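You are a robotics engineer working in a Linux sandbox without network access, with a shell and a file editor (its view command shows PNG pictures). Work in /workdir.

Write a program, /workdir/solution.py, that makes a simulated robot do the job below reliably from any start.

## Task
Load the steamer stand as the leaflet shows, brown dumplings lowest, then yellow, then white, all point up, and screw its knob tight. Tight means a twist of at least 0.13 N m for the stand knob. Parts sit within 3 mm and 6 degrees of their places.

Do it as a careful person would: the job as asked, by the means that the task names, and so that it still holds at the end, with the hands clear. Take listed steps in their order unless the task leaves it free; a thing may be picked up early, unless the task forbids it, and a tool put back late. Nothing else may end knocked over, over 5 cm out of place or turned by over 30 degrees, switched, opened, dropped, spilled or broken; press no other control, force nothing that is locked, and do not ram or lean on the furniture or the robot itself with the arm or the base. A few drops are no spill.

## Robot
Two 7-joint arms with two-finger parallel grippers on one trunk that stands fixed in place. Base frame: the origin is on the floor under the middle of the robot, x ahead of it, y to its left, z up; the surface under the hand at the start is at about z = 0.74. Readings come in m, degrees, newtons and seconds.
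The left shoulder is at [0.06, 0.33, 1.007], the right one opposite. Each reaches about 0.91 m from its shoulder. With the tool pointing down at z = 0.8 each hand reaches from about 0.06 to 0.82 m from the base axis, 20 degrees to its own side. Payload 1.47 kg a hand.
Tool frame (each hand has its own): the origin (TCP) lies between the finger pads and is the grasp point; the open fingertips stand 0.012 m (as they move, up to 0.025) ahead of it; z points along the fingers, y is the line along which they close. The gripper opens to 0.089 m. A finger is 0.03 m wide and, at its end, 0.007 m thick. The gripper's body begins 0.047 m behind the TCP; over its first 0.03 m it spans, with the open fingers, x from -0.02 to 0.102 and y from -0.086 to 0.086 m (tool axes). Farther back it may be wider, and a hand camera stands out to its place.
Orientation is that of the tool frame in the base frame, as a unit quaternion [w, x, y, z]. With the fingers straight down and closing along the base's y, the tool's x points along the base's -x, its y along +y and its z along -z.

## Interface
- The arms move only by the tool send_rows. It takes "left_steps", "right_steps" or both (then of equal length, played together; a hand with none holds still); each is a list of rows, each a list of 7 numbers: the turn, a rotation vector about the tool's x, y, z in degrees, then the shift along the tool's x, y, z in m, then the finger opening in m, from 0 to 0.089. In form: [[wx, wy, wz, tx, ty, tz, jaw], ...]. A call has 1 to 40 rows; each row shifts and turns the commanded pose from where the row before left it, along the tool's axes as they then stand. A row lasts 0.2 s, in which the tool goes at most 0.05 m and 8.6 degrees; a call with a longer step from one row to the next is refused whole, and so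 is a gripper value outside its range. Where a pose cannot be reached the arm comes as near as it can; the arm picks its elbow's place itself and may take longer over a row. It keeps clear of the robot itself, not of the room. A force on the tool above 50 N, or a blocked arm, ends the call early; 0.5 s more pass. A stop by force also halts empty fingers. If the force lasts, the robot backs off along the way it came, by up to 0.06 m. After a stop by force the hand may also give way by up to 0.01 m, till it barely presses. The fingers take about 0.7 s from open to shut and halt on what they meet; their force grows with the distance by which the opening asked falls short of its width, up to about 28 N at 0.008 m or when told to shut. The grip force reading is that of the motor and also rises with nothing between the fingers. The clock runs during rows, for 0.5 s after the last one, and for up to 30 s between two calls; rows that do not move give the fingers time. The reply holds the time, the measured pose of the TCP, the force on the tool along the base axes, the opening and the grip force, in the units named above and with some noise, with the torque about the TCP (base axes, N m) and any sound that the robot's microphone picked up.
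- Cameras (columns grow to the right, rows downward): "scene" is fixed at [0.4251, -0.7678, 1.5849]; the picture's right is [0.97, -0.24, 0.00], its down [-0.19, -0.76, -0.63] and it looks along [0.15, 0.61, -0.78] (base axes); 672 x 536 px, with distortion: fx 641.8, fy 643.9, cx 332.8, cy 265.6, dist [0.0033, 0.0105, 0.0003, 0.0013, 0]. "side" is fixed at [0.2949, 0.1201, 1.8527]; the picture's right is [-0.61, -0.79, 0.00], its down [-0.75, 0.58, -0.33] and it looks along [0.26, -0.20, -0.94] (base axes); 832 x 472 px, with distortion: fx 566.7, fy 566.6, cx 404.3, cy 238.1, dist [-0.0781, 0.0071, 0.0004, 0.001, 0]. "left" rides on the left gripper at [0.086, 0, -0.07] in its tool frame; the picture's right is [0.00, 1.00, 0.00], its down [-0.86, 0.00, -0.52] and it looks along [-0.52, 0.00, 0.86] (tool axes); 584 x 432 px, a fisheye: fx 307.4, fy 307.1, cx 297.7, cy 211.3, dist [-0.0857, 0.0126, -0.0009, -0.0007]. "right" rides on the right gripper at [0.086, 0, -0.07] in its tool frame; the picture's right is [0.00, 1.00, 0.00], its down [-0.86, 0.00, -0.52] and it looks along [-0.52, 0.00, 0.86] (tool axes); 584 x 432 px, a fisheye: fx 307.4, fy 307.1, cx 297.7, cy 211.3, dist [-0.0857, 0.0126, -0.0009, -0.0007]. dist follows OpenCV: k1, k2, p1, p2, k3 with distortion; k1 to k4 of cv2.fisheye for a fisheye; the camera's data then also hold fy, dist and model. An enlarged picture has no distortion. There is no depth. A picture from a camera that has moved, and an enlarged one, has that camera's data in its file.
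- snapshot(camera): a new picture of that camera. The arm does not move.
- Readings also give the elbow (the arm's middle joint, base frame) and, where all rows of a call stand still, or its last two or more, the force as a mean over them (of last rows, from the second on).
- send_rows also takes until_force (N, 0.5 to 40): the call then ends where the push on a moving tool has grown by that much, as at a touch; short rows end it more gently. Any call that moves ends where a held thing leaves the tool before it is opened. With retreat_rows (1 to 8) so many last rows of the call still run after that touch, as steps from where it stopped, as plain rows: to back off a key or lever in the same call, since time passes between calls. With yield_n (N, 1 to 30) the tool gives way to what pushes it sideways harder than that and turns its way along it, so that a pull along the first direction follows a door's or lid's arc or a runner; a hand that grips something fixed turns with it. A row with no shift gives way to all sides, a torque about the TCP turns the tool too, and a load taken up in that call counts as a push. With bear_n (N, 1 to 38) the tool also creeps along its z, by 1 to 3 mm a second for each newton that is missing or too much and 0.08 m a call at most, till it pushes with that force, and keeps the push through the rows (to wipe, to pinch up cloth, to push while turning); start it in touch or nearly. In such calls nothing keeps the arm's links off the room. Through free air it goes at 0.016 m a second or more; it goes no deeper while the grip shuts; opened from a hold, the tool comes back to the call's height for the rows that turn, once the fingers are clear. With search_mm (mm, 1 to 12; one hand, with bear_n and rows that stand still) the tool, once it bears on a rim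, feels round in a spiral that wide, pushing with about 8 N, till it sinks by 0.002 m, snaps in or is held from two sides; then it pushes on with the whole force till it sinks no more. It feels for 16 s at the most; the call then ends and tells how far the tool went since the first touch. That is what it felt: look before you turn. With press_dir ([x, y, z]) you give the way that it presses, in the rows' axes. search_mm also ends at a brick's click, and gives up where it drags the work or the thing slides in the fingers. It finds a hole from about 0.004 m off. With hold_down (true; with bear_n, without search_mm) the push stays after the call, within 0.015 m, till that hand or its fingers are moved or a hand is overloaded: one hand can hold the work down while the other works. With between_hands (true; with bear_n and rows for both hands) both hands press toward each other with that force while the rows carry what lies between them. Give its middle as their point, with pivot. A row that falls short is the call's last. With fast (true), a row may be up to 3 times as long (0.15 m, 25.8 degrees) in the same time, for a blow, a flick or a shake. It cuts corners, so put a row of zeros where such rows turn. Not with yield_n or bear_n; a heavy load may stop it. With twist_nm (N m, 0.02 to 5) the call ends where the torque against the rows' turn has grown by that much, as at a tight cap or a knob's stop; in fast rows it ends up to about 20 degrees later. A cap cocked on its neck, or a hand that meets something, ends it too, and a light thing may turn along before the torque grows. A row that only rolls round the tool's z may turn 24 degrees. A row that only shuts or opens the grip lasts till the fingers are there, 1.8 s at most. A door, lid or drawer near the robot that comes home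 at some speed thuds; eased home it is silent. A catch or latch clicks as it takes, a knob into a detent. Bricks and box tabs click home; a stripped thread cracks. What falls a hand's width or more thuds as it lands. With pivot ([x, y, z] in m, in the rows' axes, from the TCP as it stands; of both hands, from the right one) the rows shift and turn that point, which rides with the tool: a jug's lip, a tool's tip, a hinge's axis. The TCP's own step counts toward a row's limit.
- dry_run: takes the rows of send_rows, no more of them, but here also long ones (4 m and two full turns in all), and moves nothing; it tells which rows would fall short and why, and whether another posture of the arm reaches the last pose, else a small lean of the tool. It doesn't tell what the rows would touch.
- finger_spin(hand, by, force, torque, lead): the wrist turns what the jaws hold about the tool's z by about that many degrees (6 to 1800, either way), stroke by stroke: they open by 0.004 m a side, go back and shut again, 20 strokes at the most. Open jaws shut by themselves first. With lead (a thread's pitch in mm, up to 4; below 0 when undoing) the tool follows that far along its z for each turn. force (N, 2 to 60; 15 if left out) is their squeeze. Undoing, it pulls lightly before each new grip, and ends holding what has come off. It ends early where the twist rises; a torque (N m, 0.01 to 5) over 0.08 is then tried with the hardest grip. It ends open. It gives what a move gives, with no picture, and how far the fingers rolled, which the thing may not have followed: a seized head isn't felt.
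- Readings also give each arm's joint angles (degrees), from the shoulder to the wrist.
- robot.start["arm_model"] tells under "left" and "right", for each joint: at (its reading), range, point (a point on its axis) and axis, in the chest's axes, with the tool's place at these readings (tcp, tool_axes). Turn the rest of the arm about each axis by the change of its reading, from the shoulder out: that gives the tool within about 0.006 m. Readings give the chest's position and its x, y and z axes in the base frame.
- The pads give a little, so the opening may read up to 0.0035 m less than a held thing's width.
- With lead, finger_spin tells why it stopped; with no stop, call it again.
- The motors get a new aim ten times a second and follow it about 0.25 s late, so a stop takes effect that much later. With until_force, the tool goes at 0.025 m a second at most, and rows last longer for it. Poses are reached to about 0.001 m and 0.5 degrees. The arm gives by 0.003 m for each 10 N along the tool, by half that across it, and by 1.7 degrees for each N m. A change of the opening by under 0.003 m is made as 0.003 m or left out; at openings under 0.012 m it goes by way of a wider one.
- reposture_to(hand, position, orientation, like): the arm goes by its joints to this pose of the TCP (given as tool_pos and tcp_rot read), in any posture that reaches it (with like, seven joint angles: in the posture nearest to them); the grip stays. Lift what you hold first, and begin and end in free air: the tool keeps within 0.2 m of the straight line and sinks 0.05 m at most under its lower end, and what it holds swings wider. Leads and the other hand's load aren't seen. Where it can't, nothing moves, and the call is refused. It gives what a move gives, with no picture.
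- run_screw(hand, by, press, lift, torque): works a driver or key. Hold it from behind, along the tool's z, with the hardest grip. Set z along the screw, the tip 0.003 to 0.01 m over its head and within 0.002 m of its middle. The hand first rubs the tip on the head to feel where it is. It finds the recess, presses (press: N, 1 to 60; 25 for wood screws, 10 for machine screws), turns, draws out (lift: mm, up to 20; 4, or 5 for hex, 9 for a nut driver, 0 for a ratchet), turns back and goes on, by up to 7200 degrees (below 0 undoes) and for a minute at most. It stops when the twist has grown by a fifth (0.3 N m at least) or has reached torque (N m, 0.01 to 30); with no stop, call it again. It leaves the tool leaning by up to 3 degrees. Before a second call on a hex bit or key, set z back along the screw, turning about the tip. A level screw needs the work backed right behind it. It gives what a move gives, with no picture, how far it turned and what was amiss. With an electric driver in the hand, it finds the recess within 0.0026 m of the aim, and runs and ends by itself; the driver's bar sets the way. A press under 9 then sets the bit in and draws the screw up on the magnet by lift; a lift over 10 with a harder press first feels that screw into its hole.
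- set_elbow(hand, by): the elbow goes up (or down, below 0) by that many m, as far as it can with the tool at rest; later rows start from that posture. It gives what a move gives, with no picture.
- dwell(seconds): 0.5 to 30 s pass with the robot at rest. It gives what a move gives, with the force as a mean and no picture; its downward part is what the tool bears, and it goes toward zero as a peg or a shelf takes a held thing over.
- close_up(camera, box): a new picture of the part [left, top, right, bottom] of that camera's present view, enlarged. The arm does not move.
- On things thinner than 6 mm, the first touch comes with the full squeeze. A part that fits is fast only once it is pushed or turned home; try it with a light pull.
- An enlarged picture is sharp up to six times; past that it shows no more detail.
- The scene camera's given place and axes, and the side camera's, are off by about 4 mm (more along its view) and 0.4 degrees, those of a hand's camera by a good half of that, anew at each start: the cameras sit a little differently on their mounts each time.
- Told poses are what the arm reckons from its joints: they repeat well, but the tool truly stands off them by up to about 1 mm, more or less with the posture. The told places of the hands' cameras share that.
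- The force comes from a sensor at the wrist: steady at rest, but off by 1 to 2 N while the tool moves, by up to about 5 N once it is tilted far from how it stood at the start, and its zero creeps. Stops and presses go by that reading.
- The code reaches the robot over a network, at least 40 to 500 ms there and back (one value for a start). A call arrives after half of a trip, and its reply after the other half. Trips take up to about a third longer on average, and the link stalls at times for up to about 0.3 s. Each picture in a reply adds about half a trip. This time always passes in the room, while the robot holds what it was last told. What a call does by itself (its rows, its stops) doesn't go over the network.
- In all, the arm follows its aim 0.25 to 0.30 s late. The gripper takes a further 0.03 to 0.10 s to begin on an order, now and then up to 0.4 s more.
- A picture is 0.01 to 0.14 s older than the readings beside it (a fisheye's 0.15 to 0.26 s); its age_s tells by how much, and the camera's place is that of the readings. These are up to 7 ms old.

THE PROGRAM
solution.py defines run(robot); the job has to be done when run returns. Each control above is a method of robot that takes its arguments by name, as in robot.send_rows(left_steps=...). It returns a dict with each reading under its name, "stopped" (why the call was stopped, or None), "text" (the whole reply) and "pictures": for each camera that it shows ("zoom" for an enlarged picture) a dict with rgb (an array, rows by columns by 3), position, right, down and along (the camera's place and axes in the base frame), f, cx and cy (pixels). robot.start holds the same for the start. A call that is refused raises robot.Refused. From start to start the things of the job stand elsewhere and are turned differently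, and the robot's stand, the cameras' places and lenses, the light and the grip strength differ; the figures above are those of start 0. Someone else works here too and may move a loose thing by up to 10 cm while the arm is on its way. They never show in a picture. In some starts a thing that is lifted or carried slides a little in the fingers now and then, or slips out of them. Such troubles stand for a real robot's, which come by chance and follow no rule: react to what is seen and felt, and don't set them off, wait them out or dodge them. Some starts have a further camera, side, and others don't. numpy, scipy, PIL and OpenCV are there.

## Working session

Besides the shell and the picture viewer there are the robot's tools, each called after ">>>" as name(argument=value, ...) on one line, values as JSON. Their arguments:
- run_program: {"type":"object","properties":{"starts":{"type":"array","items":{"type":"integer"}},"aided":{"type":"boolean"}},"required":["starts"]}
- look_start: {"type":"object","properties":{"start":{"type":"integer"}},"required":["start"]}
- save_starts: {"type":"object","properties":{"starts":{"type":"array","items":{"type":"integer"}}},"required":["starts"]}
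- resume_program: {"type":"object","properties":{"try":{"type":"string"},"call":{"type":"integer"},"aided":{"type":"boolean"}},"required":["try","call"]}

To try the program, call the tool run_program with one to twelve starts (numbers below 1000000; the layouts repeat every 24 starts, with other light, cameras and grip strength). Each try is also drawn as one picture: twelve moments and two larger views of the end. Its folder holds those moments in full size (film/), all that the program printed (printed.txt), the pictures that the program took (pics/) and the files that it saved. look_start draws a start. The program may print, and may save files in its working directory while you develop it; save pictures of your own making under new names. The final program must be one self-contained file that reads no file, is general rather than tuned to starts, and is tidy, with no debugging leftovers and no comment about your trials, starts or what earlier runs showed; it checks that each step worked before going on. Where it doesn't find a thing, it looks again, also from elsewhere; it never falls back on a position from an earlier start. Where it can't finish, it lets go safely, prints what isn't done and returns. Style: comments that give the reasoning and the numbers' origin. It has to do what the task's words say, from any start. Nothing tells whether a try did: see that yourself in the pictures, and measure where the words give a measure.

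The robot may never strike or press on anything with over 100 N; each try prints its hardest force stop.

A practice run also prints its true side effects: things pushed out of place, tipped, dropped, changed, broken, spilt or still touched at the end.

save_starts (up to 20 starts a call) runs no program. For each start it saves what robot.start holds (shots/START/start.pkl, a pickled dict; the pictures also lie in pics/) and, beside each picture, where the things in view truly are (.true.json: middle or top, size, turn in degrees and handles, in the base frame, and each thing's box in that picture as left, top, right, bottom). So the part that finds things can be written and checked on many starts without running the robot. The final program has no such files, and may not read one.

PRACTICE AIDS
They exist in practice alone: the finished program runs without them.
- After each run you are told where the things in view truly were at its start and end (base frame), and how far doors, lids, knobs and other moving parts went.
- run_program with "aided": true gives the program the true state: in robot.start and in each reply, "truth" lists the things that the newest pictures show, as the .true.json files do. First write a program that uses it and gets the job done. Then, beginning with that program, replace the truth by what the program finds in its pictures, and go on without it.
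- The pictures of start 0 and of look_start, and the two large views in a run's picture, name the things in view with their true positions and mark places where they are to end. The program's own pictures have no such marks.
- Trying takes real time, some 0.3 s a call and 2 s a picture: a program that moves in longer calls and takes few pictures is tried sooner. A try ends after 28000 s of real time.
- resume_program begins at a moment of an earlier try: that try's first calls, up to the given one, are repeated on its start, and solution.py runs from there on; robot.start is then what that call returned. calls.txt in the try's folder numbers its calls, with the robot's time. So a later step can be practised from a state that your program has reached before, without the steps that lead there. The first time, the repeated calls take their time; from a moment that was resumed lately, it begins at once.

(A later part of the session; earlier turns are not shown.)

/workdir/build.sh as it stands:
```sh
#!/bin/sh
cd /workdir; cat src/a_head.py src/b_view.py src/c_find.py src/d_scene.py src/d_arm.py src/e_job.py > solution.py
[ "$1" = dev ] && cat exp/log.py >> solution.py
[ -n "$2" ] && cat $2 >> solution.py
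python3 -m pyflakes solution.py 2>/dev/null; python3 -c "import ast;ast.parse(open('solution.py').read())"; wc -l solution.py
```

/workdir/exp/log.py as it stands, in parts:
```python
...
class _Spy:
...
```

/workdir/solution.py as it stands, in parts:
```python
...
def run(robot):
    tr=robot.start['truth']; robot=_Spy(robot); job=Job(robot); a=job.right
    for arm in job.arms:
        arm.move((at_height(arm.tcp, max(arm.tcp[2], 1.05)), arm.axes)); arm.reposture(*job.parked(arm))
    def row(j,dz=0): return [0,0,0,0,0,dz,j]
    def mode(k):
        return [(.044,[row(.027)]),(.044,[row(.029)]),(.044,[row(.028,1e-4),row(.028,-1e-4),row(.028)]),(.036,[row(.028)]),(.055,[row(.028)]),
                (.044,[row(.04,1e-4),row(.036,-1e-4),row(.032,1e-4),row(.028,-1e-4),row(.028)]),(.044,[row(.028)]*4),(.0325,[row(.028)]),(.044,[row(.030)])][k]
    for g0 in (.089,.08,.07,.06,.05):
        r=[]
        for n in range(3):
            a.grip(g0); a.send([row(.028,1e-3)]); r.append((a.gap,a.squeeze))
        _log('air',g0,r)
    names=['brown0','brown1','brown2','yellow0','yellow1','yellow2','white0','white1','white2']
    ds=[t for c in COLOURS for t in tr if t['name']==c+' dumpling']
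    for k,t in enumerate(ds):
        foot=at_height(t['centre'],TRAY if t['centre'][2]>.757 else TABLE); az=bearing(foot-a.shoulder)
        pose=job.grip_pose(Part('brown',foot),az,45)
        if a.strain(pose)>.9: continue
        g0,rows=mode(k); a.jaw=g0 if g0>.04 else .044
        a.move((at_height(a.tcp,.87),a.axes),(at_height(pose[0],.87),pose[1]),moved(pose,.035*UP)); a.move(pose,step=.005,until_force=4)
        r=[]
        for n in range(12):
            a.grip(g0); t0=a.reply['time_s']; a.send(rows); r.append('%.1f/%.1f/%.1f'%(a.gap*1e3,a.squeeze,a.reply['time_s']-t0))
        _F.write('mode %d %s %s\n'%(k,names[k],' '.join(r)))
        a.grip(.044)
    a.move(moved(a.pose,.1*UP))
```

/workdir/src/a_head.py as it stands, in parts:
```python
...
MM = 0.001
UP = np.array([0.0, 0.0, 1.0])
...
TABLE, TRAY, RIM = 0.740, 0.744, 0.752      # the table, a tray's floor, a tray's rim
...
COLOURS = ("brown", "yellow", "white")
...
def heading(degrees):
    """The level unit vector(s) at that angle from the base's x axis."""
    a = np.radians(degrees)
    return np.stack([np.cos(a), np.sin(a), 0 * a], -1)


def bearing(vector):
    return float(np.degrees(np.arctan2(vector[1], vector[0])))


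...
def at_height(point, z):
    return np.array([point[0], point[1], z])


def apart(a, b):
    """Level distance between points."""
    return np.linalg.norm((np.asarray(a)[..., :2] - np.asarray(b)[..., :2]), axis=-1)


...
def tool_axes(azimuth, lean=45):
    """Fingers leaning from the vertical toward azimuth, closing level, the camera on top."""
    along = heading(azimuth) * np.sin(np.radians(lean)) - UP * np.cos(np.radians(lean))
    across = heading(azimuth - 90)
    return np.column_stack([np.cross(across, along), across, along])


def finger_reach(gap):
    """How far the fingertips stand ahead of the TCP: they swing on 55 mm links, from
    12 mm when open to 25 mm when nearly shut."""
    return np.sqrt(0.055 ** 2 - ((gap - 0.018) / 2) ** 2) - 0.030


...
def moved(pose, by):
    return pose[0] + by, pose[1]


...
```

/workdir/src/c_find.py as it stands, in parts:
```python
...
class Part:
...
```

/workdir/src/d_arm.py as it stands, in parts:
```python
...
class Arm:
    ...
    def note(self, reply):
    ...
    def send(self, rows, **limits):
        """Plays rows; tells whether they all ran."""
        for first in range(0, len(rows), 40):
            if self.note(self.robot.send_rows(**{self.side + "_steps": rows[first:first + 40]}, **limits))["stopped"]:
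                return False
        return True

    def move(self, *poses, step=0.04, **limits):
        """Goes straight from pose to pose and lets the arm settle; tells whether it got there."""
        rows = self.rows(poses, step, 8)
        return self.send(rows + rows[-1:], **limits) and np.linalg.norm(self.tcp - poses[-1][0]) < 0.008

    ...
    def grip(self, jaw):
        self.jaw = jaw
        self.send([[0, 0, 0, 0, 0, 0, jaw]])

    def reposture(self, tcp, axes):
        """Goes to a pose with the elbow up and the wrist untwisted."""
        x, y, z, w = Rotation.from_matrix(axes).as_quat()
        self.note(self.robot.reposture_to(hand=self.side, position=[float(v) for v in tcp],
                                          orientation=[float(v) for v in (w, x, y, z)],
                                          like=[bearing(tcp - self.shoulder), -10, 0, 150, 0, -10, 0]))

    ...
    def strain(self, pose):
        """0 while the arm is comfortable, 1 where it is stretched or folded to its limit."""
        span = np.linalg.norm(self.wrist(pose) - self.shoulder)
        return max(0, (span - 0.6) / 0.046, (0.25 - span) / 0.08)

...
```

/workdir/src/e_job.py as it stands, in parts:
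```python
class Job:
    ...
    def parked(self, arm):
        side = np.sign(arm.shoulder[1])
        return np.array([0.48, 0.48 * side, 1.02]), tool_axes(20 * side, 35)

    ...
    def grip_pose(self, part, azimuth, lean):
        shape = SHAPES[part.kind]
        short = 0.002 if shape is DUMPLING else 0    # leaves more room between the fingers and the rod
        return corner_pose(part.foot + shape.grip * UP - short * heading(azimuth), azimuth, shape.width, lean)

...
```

```bash
cd /workdir; grep -hv STOPPED runs/022_start*/log.txt; grep -c STOPPED runs/022_start*/log.txt
```

```text
10 19s v0 air 0.0890 [[0.0279 0.1000] [0.0275 0.0000] [0.0275 0.0000]]
16 28s v0 air 0.0800 [[0.0279 0.1000] [0.0275 0.1000] [0.0279 0.1000]]
22 36s v0 air 0.0700 [[0.0284 0.0000] [0.0284 0.1000] [0.0284 0.1000]]
28 45s v0 air 0.0600 [[0.0284 0.1000] [0.0284 0.1000] [0.0284 0.0000]]
34 52s v0 air 0.0500 [[0.0284 0.0000] [0.0284 0.0000] [0.0284 0.1000]]
mode 0 brown0 27.3/10.4/1.1 27.9/2.2/1.2 27.5/2.3/1.2 27.5/2.4/1.1 27.5/2.4/1.4 27.5/3.8/1.2 27.5/2.2/1.7 26.0/19.5/1.2 27.9/3.0/1.2 27.5/2.8/1.3 28.4/4.0/1.8 27.9/1.9/1.2
mode 1 brown1 29.3/2.3/1.2 29.7/2.2/1.8 28.8/2.5/1.3 29.7/2.0/1.1 28.8/3.3/1.2 29.7/2.2/1.2 28.8/2.6/1.4 29.7/1.9/1.1 28.8/3.0/1.3 29.7/1.9/1.2 29.3/3.5/1.2 29.7/2.1/1.2
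mode 2 brown2 28.4/0.1/1.6 28.4/0.1/1.5 28.4/0.1/1.6 28.4/0.0/1.6 28.4/0.0/1.5 28.4/0.1/1.5 28.4/0.0/1.7 28.4/0.0/1.7 28.4/0.0/1.7 28.4/0.1/1.6 28.4/0.0/1.5 28.4/0.0/1.6
mode 3 yellow0 29.3/3.8/1.8 28.8/2.4/1.2 29.9/0.0/1.8 28.4/1.1/1.1 26.0/19.5/1.1 28.4/1.7/1.2 27.9/0.8/1.7 28.4/0.9/1.1 28.4/0.6/1.7 28.4/0.6/1.1 27.9/1.3/1.7 28.4/0.9/1.2
mode 4 yellow1 28.8/1.8/1.9 28.4/2.2/1.2 27.9/2.1/1.3 28.8/1.9/1.1 27.9/3.6/1.1 28.8/1.9/1.1 28.4/2.1/1.1 27.9/2.8/1.4 28.8/1.7/1.4 28.4/2.8/1.2 27.9/2.7/1.4 28.8/2.0/1.3
mode 5 yellow2 28.4/3.6/1.8 28.8/2.9/1.7 28.4/3.6/2.2 28.8/2.6/2.0 29.7/4.3/2.3 28.4/3.5/1.7 28.8/2.3/1.8 28.4/3.3/1.8 28.4/3.3/1.7 28.8/3.1/2.2 28.4/2.5/1.8 28.8/2.2/2.3
mode 6 white0 28.8/2.0/1.8 28.8/2.3/1.7 28.4/2.6/2.0 27.9/3.7/1.8 28.8/2.1/1.8 28.8/2.8/1.7 28.8/2.2/1.8 28.4/3.2/2.0 28.4/2.5/1.8 28.4/2.9/1.7 28.4/3.3/1.8 28.8/2.0/1.8
mode 7 white1 28.8/2.3/1.2 28.4/2.3/1.2 28.4/2.3/1.4 28.4/3.2/0.9 28.4/2.1/1.4 28.4/2.7/1.4 29.3/3.4/1.8 28.8/2.1/1.2 28.8/2.9/1.2 29.3/3.5/1.7 28.8/2.6/1.2 29.3/3.8/1.8
mode 8 white2 29.9/0.7/1.2 30.4/0.6/1.2 30.8/0.4/1.1 29.9/1.3/1.2 30.4/1.0/1.1 30.8/1.0/1.2 29.9/0.9/1.6 30.4/0.4/1.2 30.4/0.6/1.6 30.8/0.4/1.1 29.9/1.1/1.1 30.4/0.6/1.1
10 17s v0 air 0.0890 [[0.0281 0.0000] [0.0284 0.1000] [0.0281 0.0000]]
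16 24s v0 air 0.0800 [[0.0281 0.0000] [0.0284 0.1000] [0.0275 0.1000]]
22 32s v0 air 0.0700 [[0.0275 0.0000] [0.0275 0.1000] [0.0275 0.1000]]
28 39s v0 air 0.0600 [[0.0275 0.1000] [0.0275 0.0000] [0.0275 0.2000]]
34 46s v0 air 0.0500 [[0.0275 0.1000] [0.0275 0.1000] [0.0275 0.0000]]
mode 0 brown0 28.1/3.7/1.1 28.4/3.2/1.0 28.4/3.4/1.0 28.4/3.6/1.0 28.7/3.8/1.0 28.1/3.7/1.3 28.4/3.0/1.0 28.4/3.1/1.0 28.4/3.0/1.0 28.7/3.2/1.5 28.1/3.7/1.1 28.4/3.9/1.0
mode 1 brown1 29.9/1.9/1.0 29.6/2.1/1.0 29.6/1.7/1.5 29.6/1.9/1.0 29.6/1.5/1.6 29.6/2.5/1.0 29.9/1.4/1.0 29.6/1.8/1.1 29.6/1.9/1.0 28.1/1.2/1.6 29.9/1.8/1.0 29.6/1.5/1.1
mode 2 brown2 29.2/2.2/2.0 29.2/2.6/1.4 29.2/2.4/1.4 28.7/2.9/1.5 28.7/2.9/1.4 28.7/2.9/1.4 28.7/2.5/1.4 28.7/2.8/1.4 28.7/2.3/1.4 28.7/3.1/1.7 28.7/2.8/1.8 28.7/3.3/1.4
mode 3 yellow0 28.7/2.7/1.0 28.7/2.0/1.0 29.2/1.9/1.6 29.2/2.2/1.0 29.2/2.4/1.1 28.7/2.8/0.8 28.7/2.6/1.0 28.7/2.8/1.0 28.7/2.8/1.0 28.7/3.1/1.0 28.7/2.7/1.1 28.7/2.6/1.1
mode 4 yellow1 28.7/3.6/1.1 28.7/3.2/1.0 28.7/2.9/1.0 29.2/2.4/1.8 28.7/2.6/1.0 28.7/3.0/1.2 28.7/2.9/1.3 28.7/2.9/1.3 29.2/1.9/1.6 28.7/2.3/1.3 28.7/2.4/1.0 28.7/2.7/1.0
mode 5 yellow2 29.2/2.1/1.6 28.4/0.9/2.2 29.2/2.4/2.2 28.7/2.3/1.8 28.7/2.0/1.6 28.7/2.5/2.2 29.2/2.0/1.6 28.7/1.8/1.6 28.7/1.5/1.7 28.7/2.5/2.2 28.7/2.4/2.4 29.2/1.5/1.6
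mode 6 white0 28.7/2.5/1.6 28.7/2.2/1.6 28.7/2.3/1.7 28.7/2.9/1.6 29.2/2.1/2.2 28.7/2.3/1.6 28.7/2.3/1.6 28.7/2.9/1.6 28.7/3.0/1.9 29.2/1.4/2.2 28.7/2.1/1.7 28.7/3.0/1.6
mode 7 white1 28.7/2.8/1.0 28.7/2.7/1.0 28.7/2.7/1.1 28.7/2.4/1.0 28.7/2.8/1.1 28.7/3.3/0.8 28.7/2.9/1.1 28.7/2.9/1.1 28.7/2.9/1.0 28.7/2.9/1.1 28.7/3.1/1.0 28.7/3.3/0.9
mode 8 white2 29.9/1.4/1.0 30.4/1.0/1.0 26.4/16.0/1.1 29.9/0.7/1.1 30.4/1.0/1.0 30.8/0.8/1.0 29.9/0.8/1.0 30.4/0.8/1.1 30.8/1.1/1.0 29.9/1.3/1.0 30.4/0.6/1.0 30.8/0.7/1.1
10 18s v0 air 0.0890 [[0.0281 0.1000] [0.0283 0.0000] [0.0281 0.1000]]
16 25s v0 air 0.0800 [[0.0283 0.0000] [0.0276 0.0000] [0.0283 0.0000]]
22 33s v0 air 0.0700 [[0.0283 0.1000] [0.0276 0.0000] [0.0281 0.1000]]
28 40s v0 air 0.0600 [[0.0281 0.0000] [0.0281 0.0000] [0.0281 0.1000]]
34 46s v0 air 0.0500 [[0.0281 0.0000] [0.0281 0.1000] [0.0281 0.0000]]
mode 0 brown0 27.6/3.7/1.6 24.0/18.6/1.3 25.6/20.1/1.0 27.1/1.6/1.0 27.1/1.6/1.7 26.4/2.2/1.2 26.8/2.6/1.3 26.8/3.1/1.0 26.8/3.5/1.0 27.1/1.6/1.0 26.4/2.4/1.2 26.4/2.7/1.2
mode 1 brown1 28.8/3.0/1.0 29.5/1.7/1.0 28.8/2.1/1.2 29.5/1.8/1.0 28.8/2.4/1.2 29.5/1.6/1.0 29.3/2.3/1.2 29.5/1.2/1.0 28.8/2.2/1.2 29.5/1.7/1.0 29.3/3.2/1.2 29.5/1.5/1.0
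mode 2 brown2 29.3/3.5/1.6 28.8/2.1/1.4 28.3/2.5/1.4 30.4/0.1/1.9 27.6/2.1/1.4 28.3/1.4/1.4 28.1/2.4/1.6 28.3/1.3/1.5 28.1/2.4/1.4 28.3/1.9/1.4 28.1/2.6/1.6 28.3/1.4/1.4
mode 3 yellow0 28.3/1.1/1.6 28.8/1.1/1.6 28.3/1.8/1.0 27.6/2.2/1.2 28.1/1.7/1.0 27.6/2.6/1.2 27.6/2.4/1.2 28.3/1.9/1.0 27.6/2.4/1.2 28.3/1.6/1.0 27.6/3.0/1.2 27.6/1.9/1.2
mode 4 yellow1 28.8/1.6/2.0 28.3/2.6/1.0 28.1/2.3/1.2 28.3/3.0/1.0 28.1/2.6/1.1 28.1/2.6/1.2 28.8/1.9/1.0 28.3/2.1/1.2 28.1/3.0/1.0 28.8/2.0/1.0 28.3/2.3/1.2 28.1/2.0/1.2
mode 5 yellow2 28.8/1.5/2.0 28.8/2.5/1.6 29.3/3.2/2.1 28.1/3.3/1.6 28.8/2.5/1.6 28.1/2.7/2.1 28.1/3.4/1.6 28.1/3.1/1.6 28.1/3.0/1.6 28.1/2.9/1.8 28.8/2.0/1.7 29.3/1.8/2.7
mode 6 white0 28.8/3.1/1.7 28.8/2.4/1.6 28.1/2.6/1.8 28.8/1.8/1.6 28.3/2.1/1.6 28.1/2.0/1.8 28.8/1.4/1.6 28.3/2.3/1.6 28.8/1.6/1.5 28.3/1.6/1.7 28.1/2.8/1.6 28.3/1.3/1.6
mode 7 white1 28.1/3.7/1.2 28.8/2.7/0.8 28.8/2.8/1.0 28.8/2.4/1.2 28.8/2.8/1.1 28.8/3.3/0.8 28.8/2.5/1.0 28.8/2.7/1.0 28.8/2.6/1.0 28.8/3.1/0.8 28.8/2.4/1.0 28.8/2.9/1.0
mode 8 white2 30.0/1.0/1.0 30.0/0.4/1.0 30.4/1.1/1.0 30.4/0.7/1.0 30.7/0.9/1.0 30.0/0.3/1.0 30.0/0.5/1.0 30.4/0.5/1.0 30.4/0.4/1.0 30.7/0.5/1.0 30.0/1.4/1.1 30.0/0.4/1.1
runs/022_start26/log.txt:12
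runs/022_start27/log.txt:0
runs/022_start33/log.txt:10
```

```bash
cd /workdir
cat > exp/g3.py <<'E'

def run(robot):
    robot=_Spy(robot)
    def row(j,dz=0): return [0,0,0,0,0,dz,j]
    out=[]
    for n in range(240):
        j=(.044,.028)[n%2]; t0=_C[1]
        r=robot.send_rows(left_steps=[row(j)],right_steps=[row(j)])
        for h in('left','right'):
            out.append((j,r[h+'_finger_gap'],r[h+'_finger_force'],r['time_s']-t0))
    _pk.dump(out,open('air.pkl','wb'))
    print([o for o in out if abs(o[0]-o[1])>.001 or o[2]>.5])
E
./build.sh dev exp/g3.py
```

```text
1184 solution.py
```

>>> run_program(starts=[33,26])

```text
start 33: the program ran to its end; ended at 250 s after 240 calls; force stops 0; side effects: none; picture: runs/023_start33/film.png
truly, at the start (base frame, m): steamer stand middle [0.529, 0.09, 0.819], turned 9.0 degrees; steamer plate middle [0.459, 0.34, 0.755], turned -88.0 degrees; brown dumpling middle [0.432, -0.103, 0.759], turned 95.0 degrees; brown dumpling middle [0.523, -0.166, 0.759], turned 135.0 degrees; brown dumpling middle [0.657, -0.216, 0.759], turned -137.0 degrees; spacer sleeve middle [0.432, -0.327, 0.755], turned 95.0 degrees; steamer plate middle [0.594, 0.426, 0.755], turned -88.0 degrees; yellow dumpling middle [0.517, -0.096, 0.759], turned 104.0 degrees; yellow dumpling middle [0.609, -0.099, 0.759], turned -50.0 degrees; yellow dumpling middle [0.444, -0.243, 0.759], turned -176.0 degrees; spacer sleeve middle [0.497, -0.321, 0.755], turned 95.0 degrees; steamer plate middle [0.601, 0.266, 0.755], turned -88.0 degrees; white dumpling middle [0.664, -0.278, 0.759], turned -141.0 degrees; white dumpling middle [0.438, -0.173, 0.759], turned 153.0 degrees; white dumpling middle [0.529, -0.235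, 0.759], turned -167.0 degrees; spacer sleeve middle [0.563, -0.316, 0.755], turned 95.0 degrees
truly, at the end (base frame, m): steamer stand middle [0.529, 0.09, 0.819], turned 9.0 degrees; steamer plate middle [0.459, 0.34, 0.755], turned -88.0 degrees; brown dumpling middle [0.432, -0.103, 0.759], turned 95.0 degrees; brown dumpling middle [0.523, -0.166, 0.759], turned 135.0 degrees; brown dumpling middle [0.657, -0.216, 0.759], turned -137.0 degrees; spacer sleeve middle [0.432, -0.327, 0.755], turned 95.0 degrees; steamer plate middle [0.594, 0.426, 0.755], turned -88.0 degrees; yellow dumpling middle [0.517, -0.096, 0.759], turned 104.0 degrees; yellow dumpling middle [0.609, -0.099, 0.759], turned -50.0 degrees; yellow dumpling middle [0.444, -0.243, 0.759], turned -176.0 degrees; spacer sleeve middle [0.497, -0.321, 0.755], turned 95.0 degrees; steamer plate middle [0.601, 0.266, 0.755], turned -88.0 degrees; white dumpling middle [0.664, -0.278, 0.759], turned -141.0 degrees; white dumpling middle [0.438, -0.173, 0.759], turned 153.0 degrees; white dumpling middle [0.529, -0.235, 0.759], turned -167.0 degrees; spacer sleeve middle [0.563, -0.316, 0.755], turned 95.0 degrees
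[]

start 26: the program ran to its end; ended at 287 s after 240 calls; force stops 0; side effects: none; picture: runs/023_start26/film.png
truly, at the start (base frame, m): steamer stand middle [0.664, 0.071, 0.819], turned -93.0 degrees; steamer plate middle [0.572, 0.327, 0.755], turned -79.0 degrees; brown dumpling middle [0.544, -0.089, 0.759], turned 91.0 degrees; brown dumpling middle [0.63, -0.158, 0.759], turned 131.0 degrees; brown dumpling middle [0.859, -0.194, 0.755], turned 105.0 degrees; spacer sleeve middle [0.527, -0.312, 0.755], turned 91.0 degrees; steamer plate middle [0.693, 0.431, 0.755], turned -79.0 degrees; yellow dumpling middle [0.629, -0.088, 0.759], turned 100.0 degrees; yellow dumpling middle [0.697, -0.238, 0.759], turned 63.0 degrees; yellow dumpling middle [0.546, -0.229, 0.759], turned 180.0 degrees; spacer sleeve middle [0.593, -0.311, 0.755], turned 91.0 degrees; steamer plate middle [0.722, 0.274, 0.755], turned -79.0 degrees; white dumpling middle [0.714, -0.086, 0.759], turned 109.0 degrees; white dumpling middle [0.545, -0.159, 0.759], turned 149.0 degrees; white dumpling middle [0.631, -0.228, 0.759], turned -171.0 degrees; spacer sleeve middle [0.659, -0.31, 0.755], turned 91.0 degrees
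truly, at the end (base frame, m): steamer stand middle [0.664, 0.071, 0.819], turned -93.0 degrees; steamer plate middle [0.572, 0.327, 0.755], turned -79.0 degrees; brown dumpling middle [0.544, -0.089, 0.759], turned 91.0 degrees; brown dumpling middle [0.63, -0.158, 0.759], turned 131.0 degrees; brown dumpling middle [0.859, -0.194, 0.755], turned 105.0 degrees; spacer sleeve middle [0.527, -0.312, 0.755], turned 91.0 degrees; steamer plate middle [0.693, 0.431, 0.755], turned -79.0 degrees; yellow dumpling middle [0.629, -0.088, 0.759], turned 100.0 degrees; yellow dumpling middle [0.697, -0.238, 0.759], turned 63.0 degrees; yellow dumpling middle [0.546, -0.229, 0.759], turned 180.0 degrees; spacer sleeve middle [0.593, -0.311, 0.755], turned 91.0 degrees; steamer plate middle [0.722, 0.274, 0.755], turned -79.0 degrees; white dumpling middle [0.714, -0.086, 0.759], turned 109.0 degrees; white dumpling middle [0.545, -0.159, 0.759], turned 149.0 degrees; white dumpling middle [0.631, -0.228, 0.759], turned -171.0 degrees; spacer sleeve middle [0.659, -0.31, 0.755], turned 91.0 degrees
[]
```

```bash
cd /workdir; cat > exp/g2.py <<'E'

def run(robot):
    tr=robot.start['truth']; robot=_Spy(robot); job=Job(robot); a=job.right
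    for arm in job.arms:
        arm.move((at_height(arm.tcp, max(arm.tcp[2], 1.05)), arm.axes)); arm.reposture(*job.parked(arm))
    def row(j,dz=0): return [0,0,0,0,0,dz,j]
    def rd(t0): return '%.1f/%.1f/%.1f'%(a.gap*1e3,a.squeeze,a.reply['time_s']-t0)
    def goto(t,kind):
        foot=at_height(t['centre'],TRAY if t['centre'][2]>.757 or kind=='sleeve' else TABLE); az=bearing(foot-a.shoulder)
        pose=job.grip_pose(Part(kind,foot),az,45)
        if a.strain(pose)>.9: return False
        a.jaw=.044
        a.move((at_height(a.tcp,.87),a.axes),(at_height(pose[0],.87),pose[1]),moved(pose,.035*UP)); a.move(pose,step=.005,until_force=4)
        return True
    goto([t for t in tr if 'sleeve' in t['name']][1],'sleeve')
    for w in (16,15.5,15,14.5,14,13,11):
        r=[]
        for n in range(2):
            a.grip(.026); t0=_C[1]; a.grip(w*MM); r.append(rd(t0)); a.send([row(a.jaw)]*2); r.append(rd(t0))
        _F.write('sleeve %s %s\n'%(w,' '.join(r)))
    a.grip(.03)
    ds=[t for c in COLOURS for t in tr if t['name']==c+' dumpling']
    for k,t in enumerate(ds):
        if not goto(t,'brown'): continue
        r=[]; w=[27,27,27,26,25,26,27,25,24][k]
        for n in range(10):
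            a.grip(.044); t0=_C[1]; a.grip(w*MM); r.append(rd(t0))
            if a.squeeze>7:
                r.append('EVENT')
                for m in range(3): a.note(robot.send_rows(left_steps=[row(job.left.jaw)])); r.append('L'+rd(t0))
                a.note(robot.dwell(seconds=1)); r.append('D'+rd(t0))
                a.send([row(a.jaw)]*2); r.append('R'+rd(t0))
                break
        _F.write('ask %d %s\n'%(w,' '.join(r))); _F.flush()
        a.grip(.044)
    a.move(moved(a.pose,.1*UP))
E
./build.sh dev exp/g2.py
```

```text
1208 solution.py
```

>>> run_program(starts=[33,27,26], aided=true)

```text
start 33: the program ran to its end; ended at 239 s after 183 calls; force stops 0; side effects: st brown0 broken; st yellow0 broken; st yellow1 broken; st white1 broken; picture: runs/024_start33/film.png
truly, at the start (base frame, m): steamer stand middle [0.529, 0.09, 0.819], turned 9.0 degrees; steamer plate middle [0.459, 0.34, 0.755], turned -88.0 degrees; brown dumpling middle [0.432, -0.103, 0.759], turned 95.0 degrees; brown dumpling middle [0.523, -0.166, 0.759], turned 135.0 degrees; brown dumpling middle [0.657, -0.216, 0.759], turned -137.0 degrees; spacer sleeve middle [0.432, -0.327, 0.755], turned 95.0 degrees; steamer plate middle [0.594, 0.426, 0.755], turned -88.0 degrees; yellow dumpling middle [0.517, -0.096, 0.759], turned 104.0 degrees; yellow dumpling middle [0.609, -0.099, 0.759], turned -50.0 degrees; yellow dumpling middle [0.444, -0.243, 0.759], turned -176.0 degrees; spacer sleeve middle [0.497, -0.321, 0.755], turned 95.0 degrees; steamer plate middle [0.601, 0.266, 0.755], turned -88.0 degrees; white dumpling middle [0.664, -0.278, 0.759], turned -141.0 degrees; white dumpling middle [0.438, -0.173, 0.759], turned 153.0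 degrees; white dumpling middle [0.529, -0.235, 0.759], turned -167.0 degrees; spacer sleeve middle [0.563, -0.316, 0.755], turned 95.0 degrees
truly, at the end (base frame, m): steamer stand middle [0.529, 0.09, 0.819], turned 9.0 degrees; steamer plate middle [0.459, 0.34, 0.755], turned -88.0 degrees; brown dumpling middle [0.432, -0.103, 0.759], turned 94.0 degrees; brown dumpling middle [0.523, -0.166, 0.759], turned 137.0 degrees; brown dumpling middle [0.657, -0.216, 0.759], turned -143.0 degrees; spacer sleeve middle [0.432, -0.327, 0.755], turned 95.0 degrees; steamer plate middle [0.594, 0.426, 0.755], turned -88.0 degrees; yellow dumpling middle [0.516, -0.096, 0.759], turned 106.0 degrees; yellow dumpling middle [0.609, -0.099, 0.759], turned -50.0 degrees; yellow dumpling middle [0.444, -0.243, 0.759], turned -177.0 degrees; spacer sleeve middle [0.497, -0.321, 0.755], turned 95.0 degrees; steamer plate middle [0.601, 0.266, 0.755], turned -88.0 degrees; white dumpling middle [0.664, -0.278, 0.759], turned -141.0 degrees; white dumpling middle [0.438, -0.173, 0.759], turned 154.0 degrees; white dumpling middle [0.529, -0.235, 0.759], turned -167.0 degrees; spacer sleeve middle [0.563, -0.316, 0.755], turned 95.0 degrees

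start 27: the program ran to its end; ended at 317 s after 256 calls; force stops 0; side effects: none; picture: runs/024_start27/film.png
truly, at the start (base frame, m): steamer stand middle [0.551, -0.021, 0.819], turned -94.0 degrees; steamer plate middle [0.474, 0.252, 0.755], turned -92.0 degrees; brown dumpling middle [0.45, -0.18, 0.759], turned 90.0 degrees; brown dumpling middle [0.535, -0.25, 0.759], turned 130.0 degrees; brown dumpling middle [0.714, -0.142, 0.755], turned 134.0 degrees; spacer sleeve middle [0.43, -0.403, 0.755], turned 90.0 degrees; steamer plate middle [0.633, 0.347, 0.755], turned 8.0 degrees; yellow dumpling middle [0.535, -0.18, 0.759], turned 99.0 degrees; yellow dumpling middle [0.657, -0.408, 0.759], turned 29.0 degrees; yellow dumpling middle [0.45, -0.32, 0.759], turned 179.0 degrees; spacer sleeve middle [0.496, -0.403, 0.755], turned 90.0 degrees; steamer plate middle [0.619, 0.177, 0.755], turned 180.0 degrees; white dumpling middle [0.616, -0.264, 0.759], turned -120.0 degrees; white dumpling middle [0.45, -0.25, 0.759], turned 148.0 degrees; white dumpling middle [0.535, -0.32, 0.759], turned -172.0 degrees; spacer sleeve middle [0.562, -0.403, 0.755], turned 90.0 degrees
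truly, at the end (base frame, m): steamer stand middle [0.551, -0.021, 0.819], turned -94.0 degrees; steamer plate middle [0.474, 0.252, 0.755], turned -92.0 degrees; brown dumpling middle [0.45, -0.179, 0.759], turned 90.0 degrees; brown dumpling middle [0.535, -0.25, 0.759], turned 127.0 degrees; brown dumpling middle [0.713, -0.142, 0.755], turned 133.0 degrees; spacer sleeve middle [0.43, -0.403, 0.755], turned 90.0 degrees; steamer plate middle [0.633, 0.347, 0.755], turned 8.0 degrees; yellow dumpling middle [0.624, -0.175, 0.759], turned 97.0 degrees; yellow dumpling middle [0.657, -0.408, 0.759], turned 29.0 degrees; yellow dumpling middle [0.45, -0.32, 0.759], turned -179.0 degrees; spacer sleeve middle [0.496, -0.402, 0.755], turned 92.0 degrees; steamer plate middle [0.619, 0.177, 0.755], turned 180.0 degrees; white dumpling middle [0.616, -0.264, 0.759], turned -120.0 degrees; white dumpling middle [0.449, -0.25, 0.759], turned 147.0 degrees; white dumpling middle [0.536, -0.319, 0.759], turned -171.0 degrees; spacer sleeve middle [0.562, -0.403, 0.755], turned 90.0 degrees

start 26: the program ran to its end; ended at 339 s after 242 calls; force stops 0; side effects: st yellow1 broken; st white1 broken; picture: runs/024_start26/film.png
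truly, at the start (base frame, m): steamer stand middle [0.664, 0.071, 0.819], turned -93.0 degrees; steamer plate middle [0.572, 0.327, 0.755], turned -79.0 degrees; brown dumpling middle [0.544, -0.089, 0.759], turned 91.0 degrees; brown dumpling middle [0.63, -0.158, 0.759], turned 131.0 degrees; brown dumpling middle [0.859, -0.194, 0.755], turned 105.0 degrees; spacer sleeve middle [0.527, -0.312, 0.755], turned 91.0 degrees; steamer plate middle [0.693, 0.431, 0.755], turned -79.0 degrees; yellow dumpling middle [0.629, -0.088, 0.759], turned 100.0 degrees; yellow dumpling middle [0.697, -0.238, 0.759], turned 63.0 degrees; yellow dumpling middle [0.546, -0.229, 0.759], turned 180.0 degrees; spacer sleeve middle [0.593, -0.311, 0.755], turned 91.0 degrees; steamer plate middle [0.722, 0.274, 0.755], turned -79.0 degrees; white dumpling middle [0.714, -0.086, 0.759], turned 109.0 degrees; white dumpling middle [0.545, -0.159, 0.759], turned 149.0 degrees; white dumpling middle [0.631, -0.228, 0.759], turned -171.0 degrees; spacer sleeve middle [0.659, -0.31, 0.755], turned 91.0 degrees
truly, at the end (base frame, m): steamer stand middle [0.664, 0.071, 0.819], turned -93.0 degrees; steamer plate middle [0.572, 0.327, 0.755], turned -79.0 degrees; brown dumpling middle [0.544, -0.089, 0.759], turned 89.0 degrees; brown dumpling middle [0.63, -0.158, 0.759], turned 133.0 degrees; brown dumpling middle [0.86, -0.193, 0.755], turned 106.0 degrees; spacer sleeve middle [0.527, -0.312, 0.755], turned 91.0 degrees; steamer plate middle [0.693, 0.431, 0.755], turned -79.0 degrees; yellow dumpling middle [0.683, -0.114, 0.759], turned 115.0 degrees; yellow dumpling middle [0.697, -0.238, 0.759], turned 63.0 degrees; yellow dumpling middle [0.545, -0.229, 0.759], turned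 -178.0 degrees; spacer sleeve middle [0.593, -0.311, 0.755], turned 91.0 degrees; steamer plate middle [0.722, 0.274, 0.755], turned -79.0 degrees; white dumpling middle [0.714, -0.086, 0.759], turned 110.0 degrees; white dumpling middle [0.545, -0.16, 0.759], turned 149.0 degrees; white dumpling middle [0.633, -0.228, 0.759], turned -170.0 degrees; spacer sleeve middle [0.659, -0.31, 0.755], turned 91.0 degrees
```

```bash
cd /workdir; grep -hv STOPPED runs/024_start*/log.txt; grep -c STOPPED runs/024_start*/log.txt
```

```text
sleeve 16 16.1/0.8/1.2 16.1/0.4/2.4 16.1/1.1/1.2 16.1/0.1/2.4
sleeve 15.5 16.1/2.0/1.2 16.1/1.9/2.3 16.1/0.7/1.1 16.1/0.3/2.2
sleeve 15 16.1/2.3/1.2 16.1/2.2/2.4 16.1/2.7/1.2 16.1/2.1/2.3
sleeve 14.5 16.1/17.2/1.3 16.1/16.8/2.5 16.1/17.0/1.3 16.1/16.7/2.5
sleeve 14 16.1/17.4/1.2 16.1/16.8/2.3 16.1/17.2/1.3 16.1/17.0/2.5
sleeve 13 16.1/17.7/1.4 16.1/17.7/2.6 16.1/17.6/1.4 16.1/17.4/2.6
sleeve 11 16.1/17.7/1.6 16.1/17.4/2.8 16.1/18.0/1.2 16.1/17.5/2.4
ask 27 27.5/4.9/1.2 27.9/4.2/1.4 28.8/6.0/1.9 28.4/3.4/1.1 28.4/2.9/1.1 28.4/3.3/1.1 27.9/4.5/1.1 27.9/2.4/1.9 27.9/3.5/1.2 27.9/4.2/1.2
ask 27 27.5/4.3/1.1 27.9/3.0/1.1 27.9/3.0/1.1 27.9/2.3/1.2 27.9/3.2/1.2 27.5/2.3/1.2 28.4/4.6/1.7 27.5/2.8/1.2 27.5/2.9/1.4 27.3/8.1/1.2 EVENT L28.4/4.4/1.9 L27.9/2.6/2.9 L27.9/1.6/3.8 D27.9/2.4/5.5 R27.9/1.8/6.7
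ask 27 27.9/2.9/1.1 27.9/2.9/1.1 27.9/3.2/1.1 27.9/2.7/1.2 28.4/3.4/1.1 27.9/3.0/1.2 27.9/1.9/1.2 27.9/3.0/1.1 27.9/3.2/1.1 27.9/2.6/1.2
ask 26 26.0/0.1/1.1 26.0/0.0/1.1 26.0/0.1/1.4 26.0/0.1/1.2 26.0/0.1/1.1 26.0/0.0/1.4 26.0/0.1/1.4 26.0/0.1/1.2 26.0/0.1/1.2 26.0/0.1/1.2
ask 25 26.8/5.3/1.9 26.0/8.4/1.2 EVENT L26.0/3.0/2.7 L26.0/1.9/3.6 L26.0/2.5/4.6 D26.0/2.2/6.4 R26.0/2.6/7.6
ask 26 27.5/4.8/1.1 26.8/6.0/1.3 26.4/6.5/1.1 27.3/3.7/1.8 26.8/2.2/1.1 26.4/2.8/1.4 26.4/3.1/1.3 26.4/3.3/1.2 27.5/3.7/1.8 26.8/2.7/1.2
ask 27 27.9/3.7/1.2 27.9/3.5/1.2 28.4/3.0/1.2 27.5/4.5/1.2 27.3/4.9/1.2 27.5/0.1/1.7 27.3/1.2/1.1 23.5/18.9/1.2 EVENT L27.5/0.1/1.9 L27.5/0.3/2.8 L27.5/0.8/3.8 D27.5/0.8/5.5 R27.5/0.6/6.8
ask 25 26.8/4.2/1.8 26.8/5.5/1.2 26.0/8.1/1.2 EVENT L26.4/3.5/2.8 L26.0/2.4/3.8 L26.0/2.7/4.8 D26.0/2.0/6.5 R26.0/2.5/7.7
ask 24 26.0/6.2/1.9 26.0/6.8/1.8 26.0/6.1/1.4 26.0/6.2/1.8 26.0/5.7/1.2 25.5/6.4/1.9 25.3/9.5/1.1 EVENT L26.0/5.5/2.1 L26.0/6.0/3.1 L26.0/6.3/4.0 D26.0/5.4/5.9 R26.0/6.0/7.1
sleeve 16 15.6/0.1/1.1 15.6/0.1/2.1 15.6/0.0/1.1 15.6/0.0/2.1
sleeve 15.5 15.6/0.1/1.0 15.6/0.0/2.0 15.6/0.0/1.0 15.6/0.1/2.0
sleeve 15 15.6/2.4/1.0 15.6/2.4/2.1 15.6/2.7/1.0 15.6/2.7/2.1
sleeve 14.5 15.6/16.9/1.3 15.6/17.0/2.3 15.6/17.7/1.1 15.6/17.5/2.1
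sleeve 14 15.6/18.0/1.3 15.6/18.2/2.3 15.6/17.9/1.6 15.6/17.8/2.6
sleeve 13 15.6/18.2/1.2 15.6/18.3/2.3 15.6/17.9/1.3 15.6/18.6/2.3
sleeve 11 15.6/18.2/1.1 15.6/18.6/2.1 15.6/18.3/1.0 15.6/18.1/2.0
ask 27 28.4/3.4/1.0 28.4/3.1/1.0 28.4/3.2/1.1 28.4/3.2/1.0 28.4/2.6/1.0 28.4/3.1/1.0 28.4/3.3/1.0 28.4/3.2/1.1 28.4/3.4/1.1 28.4/3.3/1.0
ask 27 28.7/3.7/1.0 28.1/4.0/1.0 28.4/3.7/1.0 28.7/3.5/1.1 28.4/3.9/1.1 28.4/3.8/1.0 28.7/3.7/1.0 28.4/4.6/1.1 28.7/3.6/1.1 28.7/2.8/1.0
ask 27 28.7/3.0/1.0 28.4/4.0/1.1 28.4/3.0/1.3 28.7/3.1/1.1 28.7/3.5/1.0 28.7/2.9/1.0 28.4/3.9/1.1 28.4/3.4/1.5 28.7/3.4/1.0 28.7/3.3/1.0
ask 26 26.4/0.0/1.0 26.4/0.1/1.2 26.4/0.1/1.0 26.4/0.0/1.0 26.4/0.0/1.0 26.4/0.1/1.1 26.4/0.1/1.0 26.4/0.1/1.0 26.4/0.1/1.0 26.4/0.1/1.1
ask 25 27.2/5.3/1.6 27.2/5.3/1.0 27.2/5.8/1.0 27.2/5.9/1.2 27.2/5.9/1.3 27.2/5.6/1.0 27.2/5.9/1.0 27.2/5.8/1.0 27.2/6.1/1.3 27.2/5.5/1.0
ask 26 27.5/4.2/1.1 28.1/3.7/1.0 27.5/3.6/1.3 27.5/3.8/1.1 28.1/3.9/1.0 27.5/4.3/1.0 27.5/3.6/1.2 28.1/3.1/1.1 27.5/4.4/1.4 27.5/3.2/1.0
ask 27 28.7/2.7/1.0 28.7/3.2/1.0 28.1/4.0/1.1 28.4/2.9/1.3 28.4/2.9/1.3 28.4/2.9/1.0 28.4/3.4/1.0 28.4/3.2/1.0 28.7/3.3/1.1 28.1/4.4/1.1
ask 25 27.2/5.4/1.3 27.2/6.4/1.1 27.2/5.5/1.0 27.2/5.6/1.0 27.2/5.6/1.1 27.2/5.8/1.1 27.5/5.9/1.0 27.5/5.8/1.0 27.5/5.5/1.0 27.5/5.2/1.3
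ask 24 26.9/6.7/1.0 27.2/6.2/1.0 26.9/7.0/1.2 26.9/6.0/1.3 26.9/6.8/1.6 27.2/6.5/1.3 26.9/7.2/1.0 EVENT L26.9/7.9/1.9 L26.9/7.6/2.7 L26.9/7.4/3.6 D26.9/7.2/5.1 R26.9/7.0/6.2
sleeve 16 16.1/0.0/1.2 16.1/0.1/2.2 16.1/0.1/1.1 16.1/0.0/2.1
sleeve 15.5 16.1/1.7/1.0 16.1/1.8/2.0 16.1/0.2/1.0 16.1/0.7/2.0
sleeve 15 16.1/1.9/1.1 16.1/2.3/2.1 16.1/2.7/1.0 16.1/3.1/2.0
sleeve 14.5 16.1/16.6/1.0 16.1/17.0/2.1 16.1/16.8/1.2 16.1/16.7/2.2
sleeve 14 16.1/17.1/1.6 16.1/17.1/2.6 16.1/17.7/1.2 16.1/17.3/2.2
sleeve 13 16.1/17.5/1.2 16.1/17.2/2.2 16.1/17.4/1.2 16.1/17.2/2.2
sleeve 11 16.1/17.1/1.0 16.1/17.3/2.0 16.1/18.1/1.0 16.1/18.8/2.1
ask 27 28.8/5.2/1.6 24.4/19.7/1.2 EVENT L27.6/1.5/1.9 L27.6/1.3/2.7 L27.6/1.6/3.5 D27.6/1.4/5.0 R27.6/1.4/6.0
ask 27 27.6/4.1/1.0 28.1/4.2/1.0 28.1/3.3/1.0 27.1/6.7/1.2 27.6/2.1/1.0 27.6/1.9/1.0 28.1/3.4/1.5 27.6/2.5/1.0 28.1/2.9/1.7 27.6/2.4/1.0
ask 27 28.1/4.0/1.0 28.1/4.0/1.0 28.3/5.4/1.9 28.8/5.1/1.6 27.1/4.1/1.0 29.3/5.7/2.1 27.6/4.5/1.0 29.3/0.1/1.6 27.6/2.1/1.0 26.8/8.3/1.0 EVENT L28.1/3.0/1.7 L27.6/1.7/2.5 L27.6/1.8/3.3 D27.6/2.6/4.9 R27.6/2.3/5.9
ask 26 26.4/1.2/1.8 25.6/2.2/1.2 26.4/2.6/1.5 24.4/21.5/1.0 EVENT L26.4/2.3/1.6 L26.4/1.6/2.4 L26.4/1.4/3.2 D26.4/1.4/4.7 R26.4/1.2/5.8
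ask 25 23.2/22.1/1.2 EVENT L26.0/2.4/1.9 L26.0/2.0/3.0 L25.6/2.4/3.8 D25.6/1.7/5.4 R25.6/2.3/6.4
ask 26 27.6/4.7/1.1 24.8/22.8/1.2 EVENT L27.1/2.6/1.9 L27.1/1.8/2.7 L27.1/2.0/3.5 D27.1/2.3/5.0 R27.1/1.3/6.0
ask 27 27.1/8.7/1.0 EVENT L30.0/6.9/1.8 L28.1/3.2/3.3 L27.6/2.0/4.1 D27.6/1.8/5.7 R27.6/1.4/6.7
ask 25 26.8/5.8/1.6 26.0/9.3/1.0 EVENT L26.8/4.6/2.5 L25.6/4.1/3.3 L25.6/3.7/4.1 D25.6/3.9/5.6 R25.6/3.5/6.6
ask 24 25.6/10.3/1.4 EVENT L26.0/7.9/2.2 L26.0/7.6/3.0 L26.0/7.4/3.8 D26.0/7.5/5.4 R26.0/7.0/6.4
runs/024_start26/log.txt:9
runs/024_start27/log.txt:0
runs/024_start33/log.txt:17
```

```bash
cd /workdir; cat > exp/g2.py <<'E'

def run(robot):
    tr=robot.start['truth']; robot=_Spy(robot); job=Job(robot); a=job.right
    for arm in job.arms:
        arm.move((at_height(arm.tcp, max(arm.tcp[2], 1.05)), arm.axes)); arm.reposture(*job.parked(arm))
    def row(j,dz=0): return [0,0,0,0,0,dz,j]
    def rd(t0): return '%.1f/%.1f/%.1f'%(a.gap*1e3,a.squeeze,a.reply['time_s']-t0)
    def tru(P):
        robot.snapshot(camera='right'); T=[t for t in _TR[0] if 'dumpling' in t['name']]
        return min(T,key=lambda t:np.linalg.norm(np.array(t['centre'])-P))
    ds=[t for c in COLOURS for t in tr if t['name']==c+' dumpling']
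    V=[(44,29,0,45),(32.3,29,0,45),(33,29.5,0,45),(33,30,0,45),(34,30.5,0,45),(44,27,1,45),(44,27,1,0),(32.5,29,1,45),(0,29.5,0,45)]
    for k,t in enumerate(ds):
        g0,w,deep,lean=V[k]
        for rep in range(2):
            foot=at_height(t['centre'],TRAY if t['centre'][2]>.757 else TABLE); az=bearing(foot-a.shoulder)
            pose=job.grip_pose(Part('brown',foot),az,45)
            if deep: pose=moved(pose,-.003*UP+.002*heading(az))
            if not lean:
                ax=tool_axes(az,0); pose=(foot+(.002+finger_reach(.029))*UP,ax)
            if a.strain(pose)>.97: break
            a.jaw=.044 if g0 else w*MM
            a.move((at_height(a.tcp,.85),a.axes),(at_height(pose[0],.85),pose[1]),moved(pose,.035*UP))
            t2=tru(foot)
            if apart(t2['centre'],foot)<.003: break
            t=t2
        if a.strain(pose)>.97: continue
        r=[]
        if g0:
            a.move(pose,step=.005,until_force=4)
            for n in range(16):
                a.grip(g0*MM); t0=_C[1]; a.grip(w*MM); r.append(rd(t0))
        else:
            for n in range(5):
                a.move(moved(pose,.02*UP)); a.grip(w*MM); a.move(pose,step=.004); r.append(rd(_C[1])+' fz%.1f'%a.force[2])
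                if n<4: a.grip(.036)
        p0=a.tcp.copy(); c0=np.array(tru(foot)['centre'])
        ok=[a.move(moved(pose,.05*UP),step=.015),a.move(moved(pose,.05*UP+.08*heading(az+90)),moved(pose,.05*UP))]
        t2=tru(foot+.06*UP); r.append('carry %s %s %s tilt %s'%(ok,rd(_C[1]),np.round((np.array(t2['centre'])-c0-(a.tcp-p0))*1e3).tolist(),t2['tilt']))
        a.move(pose,step=.01); a.grip(.044)
        _F.write('%s %s\n'%(V[k],' '.join(r))); _F.flush()
    a.move(moved(a.pose,.1*UP))
E
./build.sh dev exp/g2.py
```

```text
1214 solution.py
```

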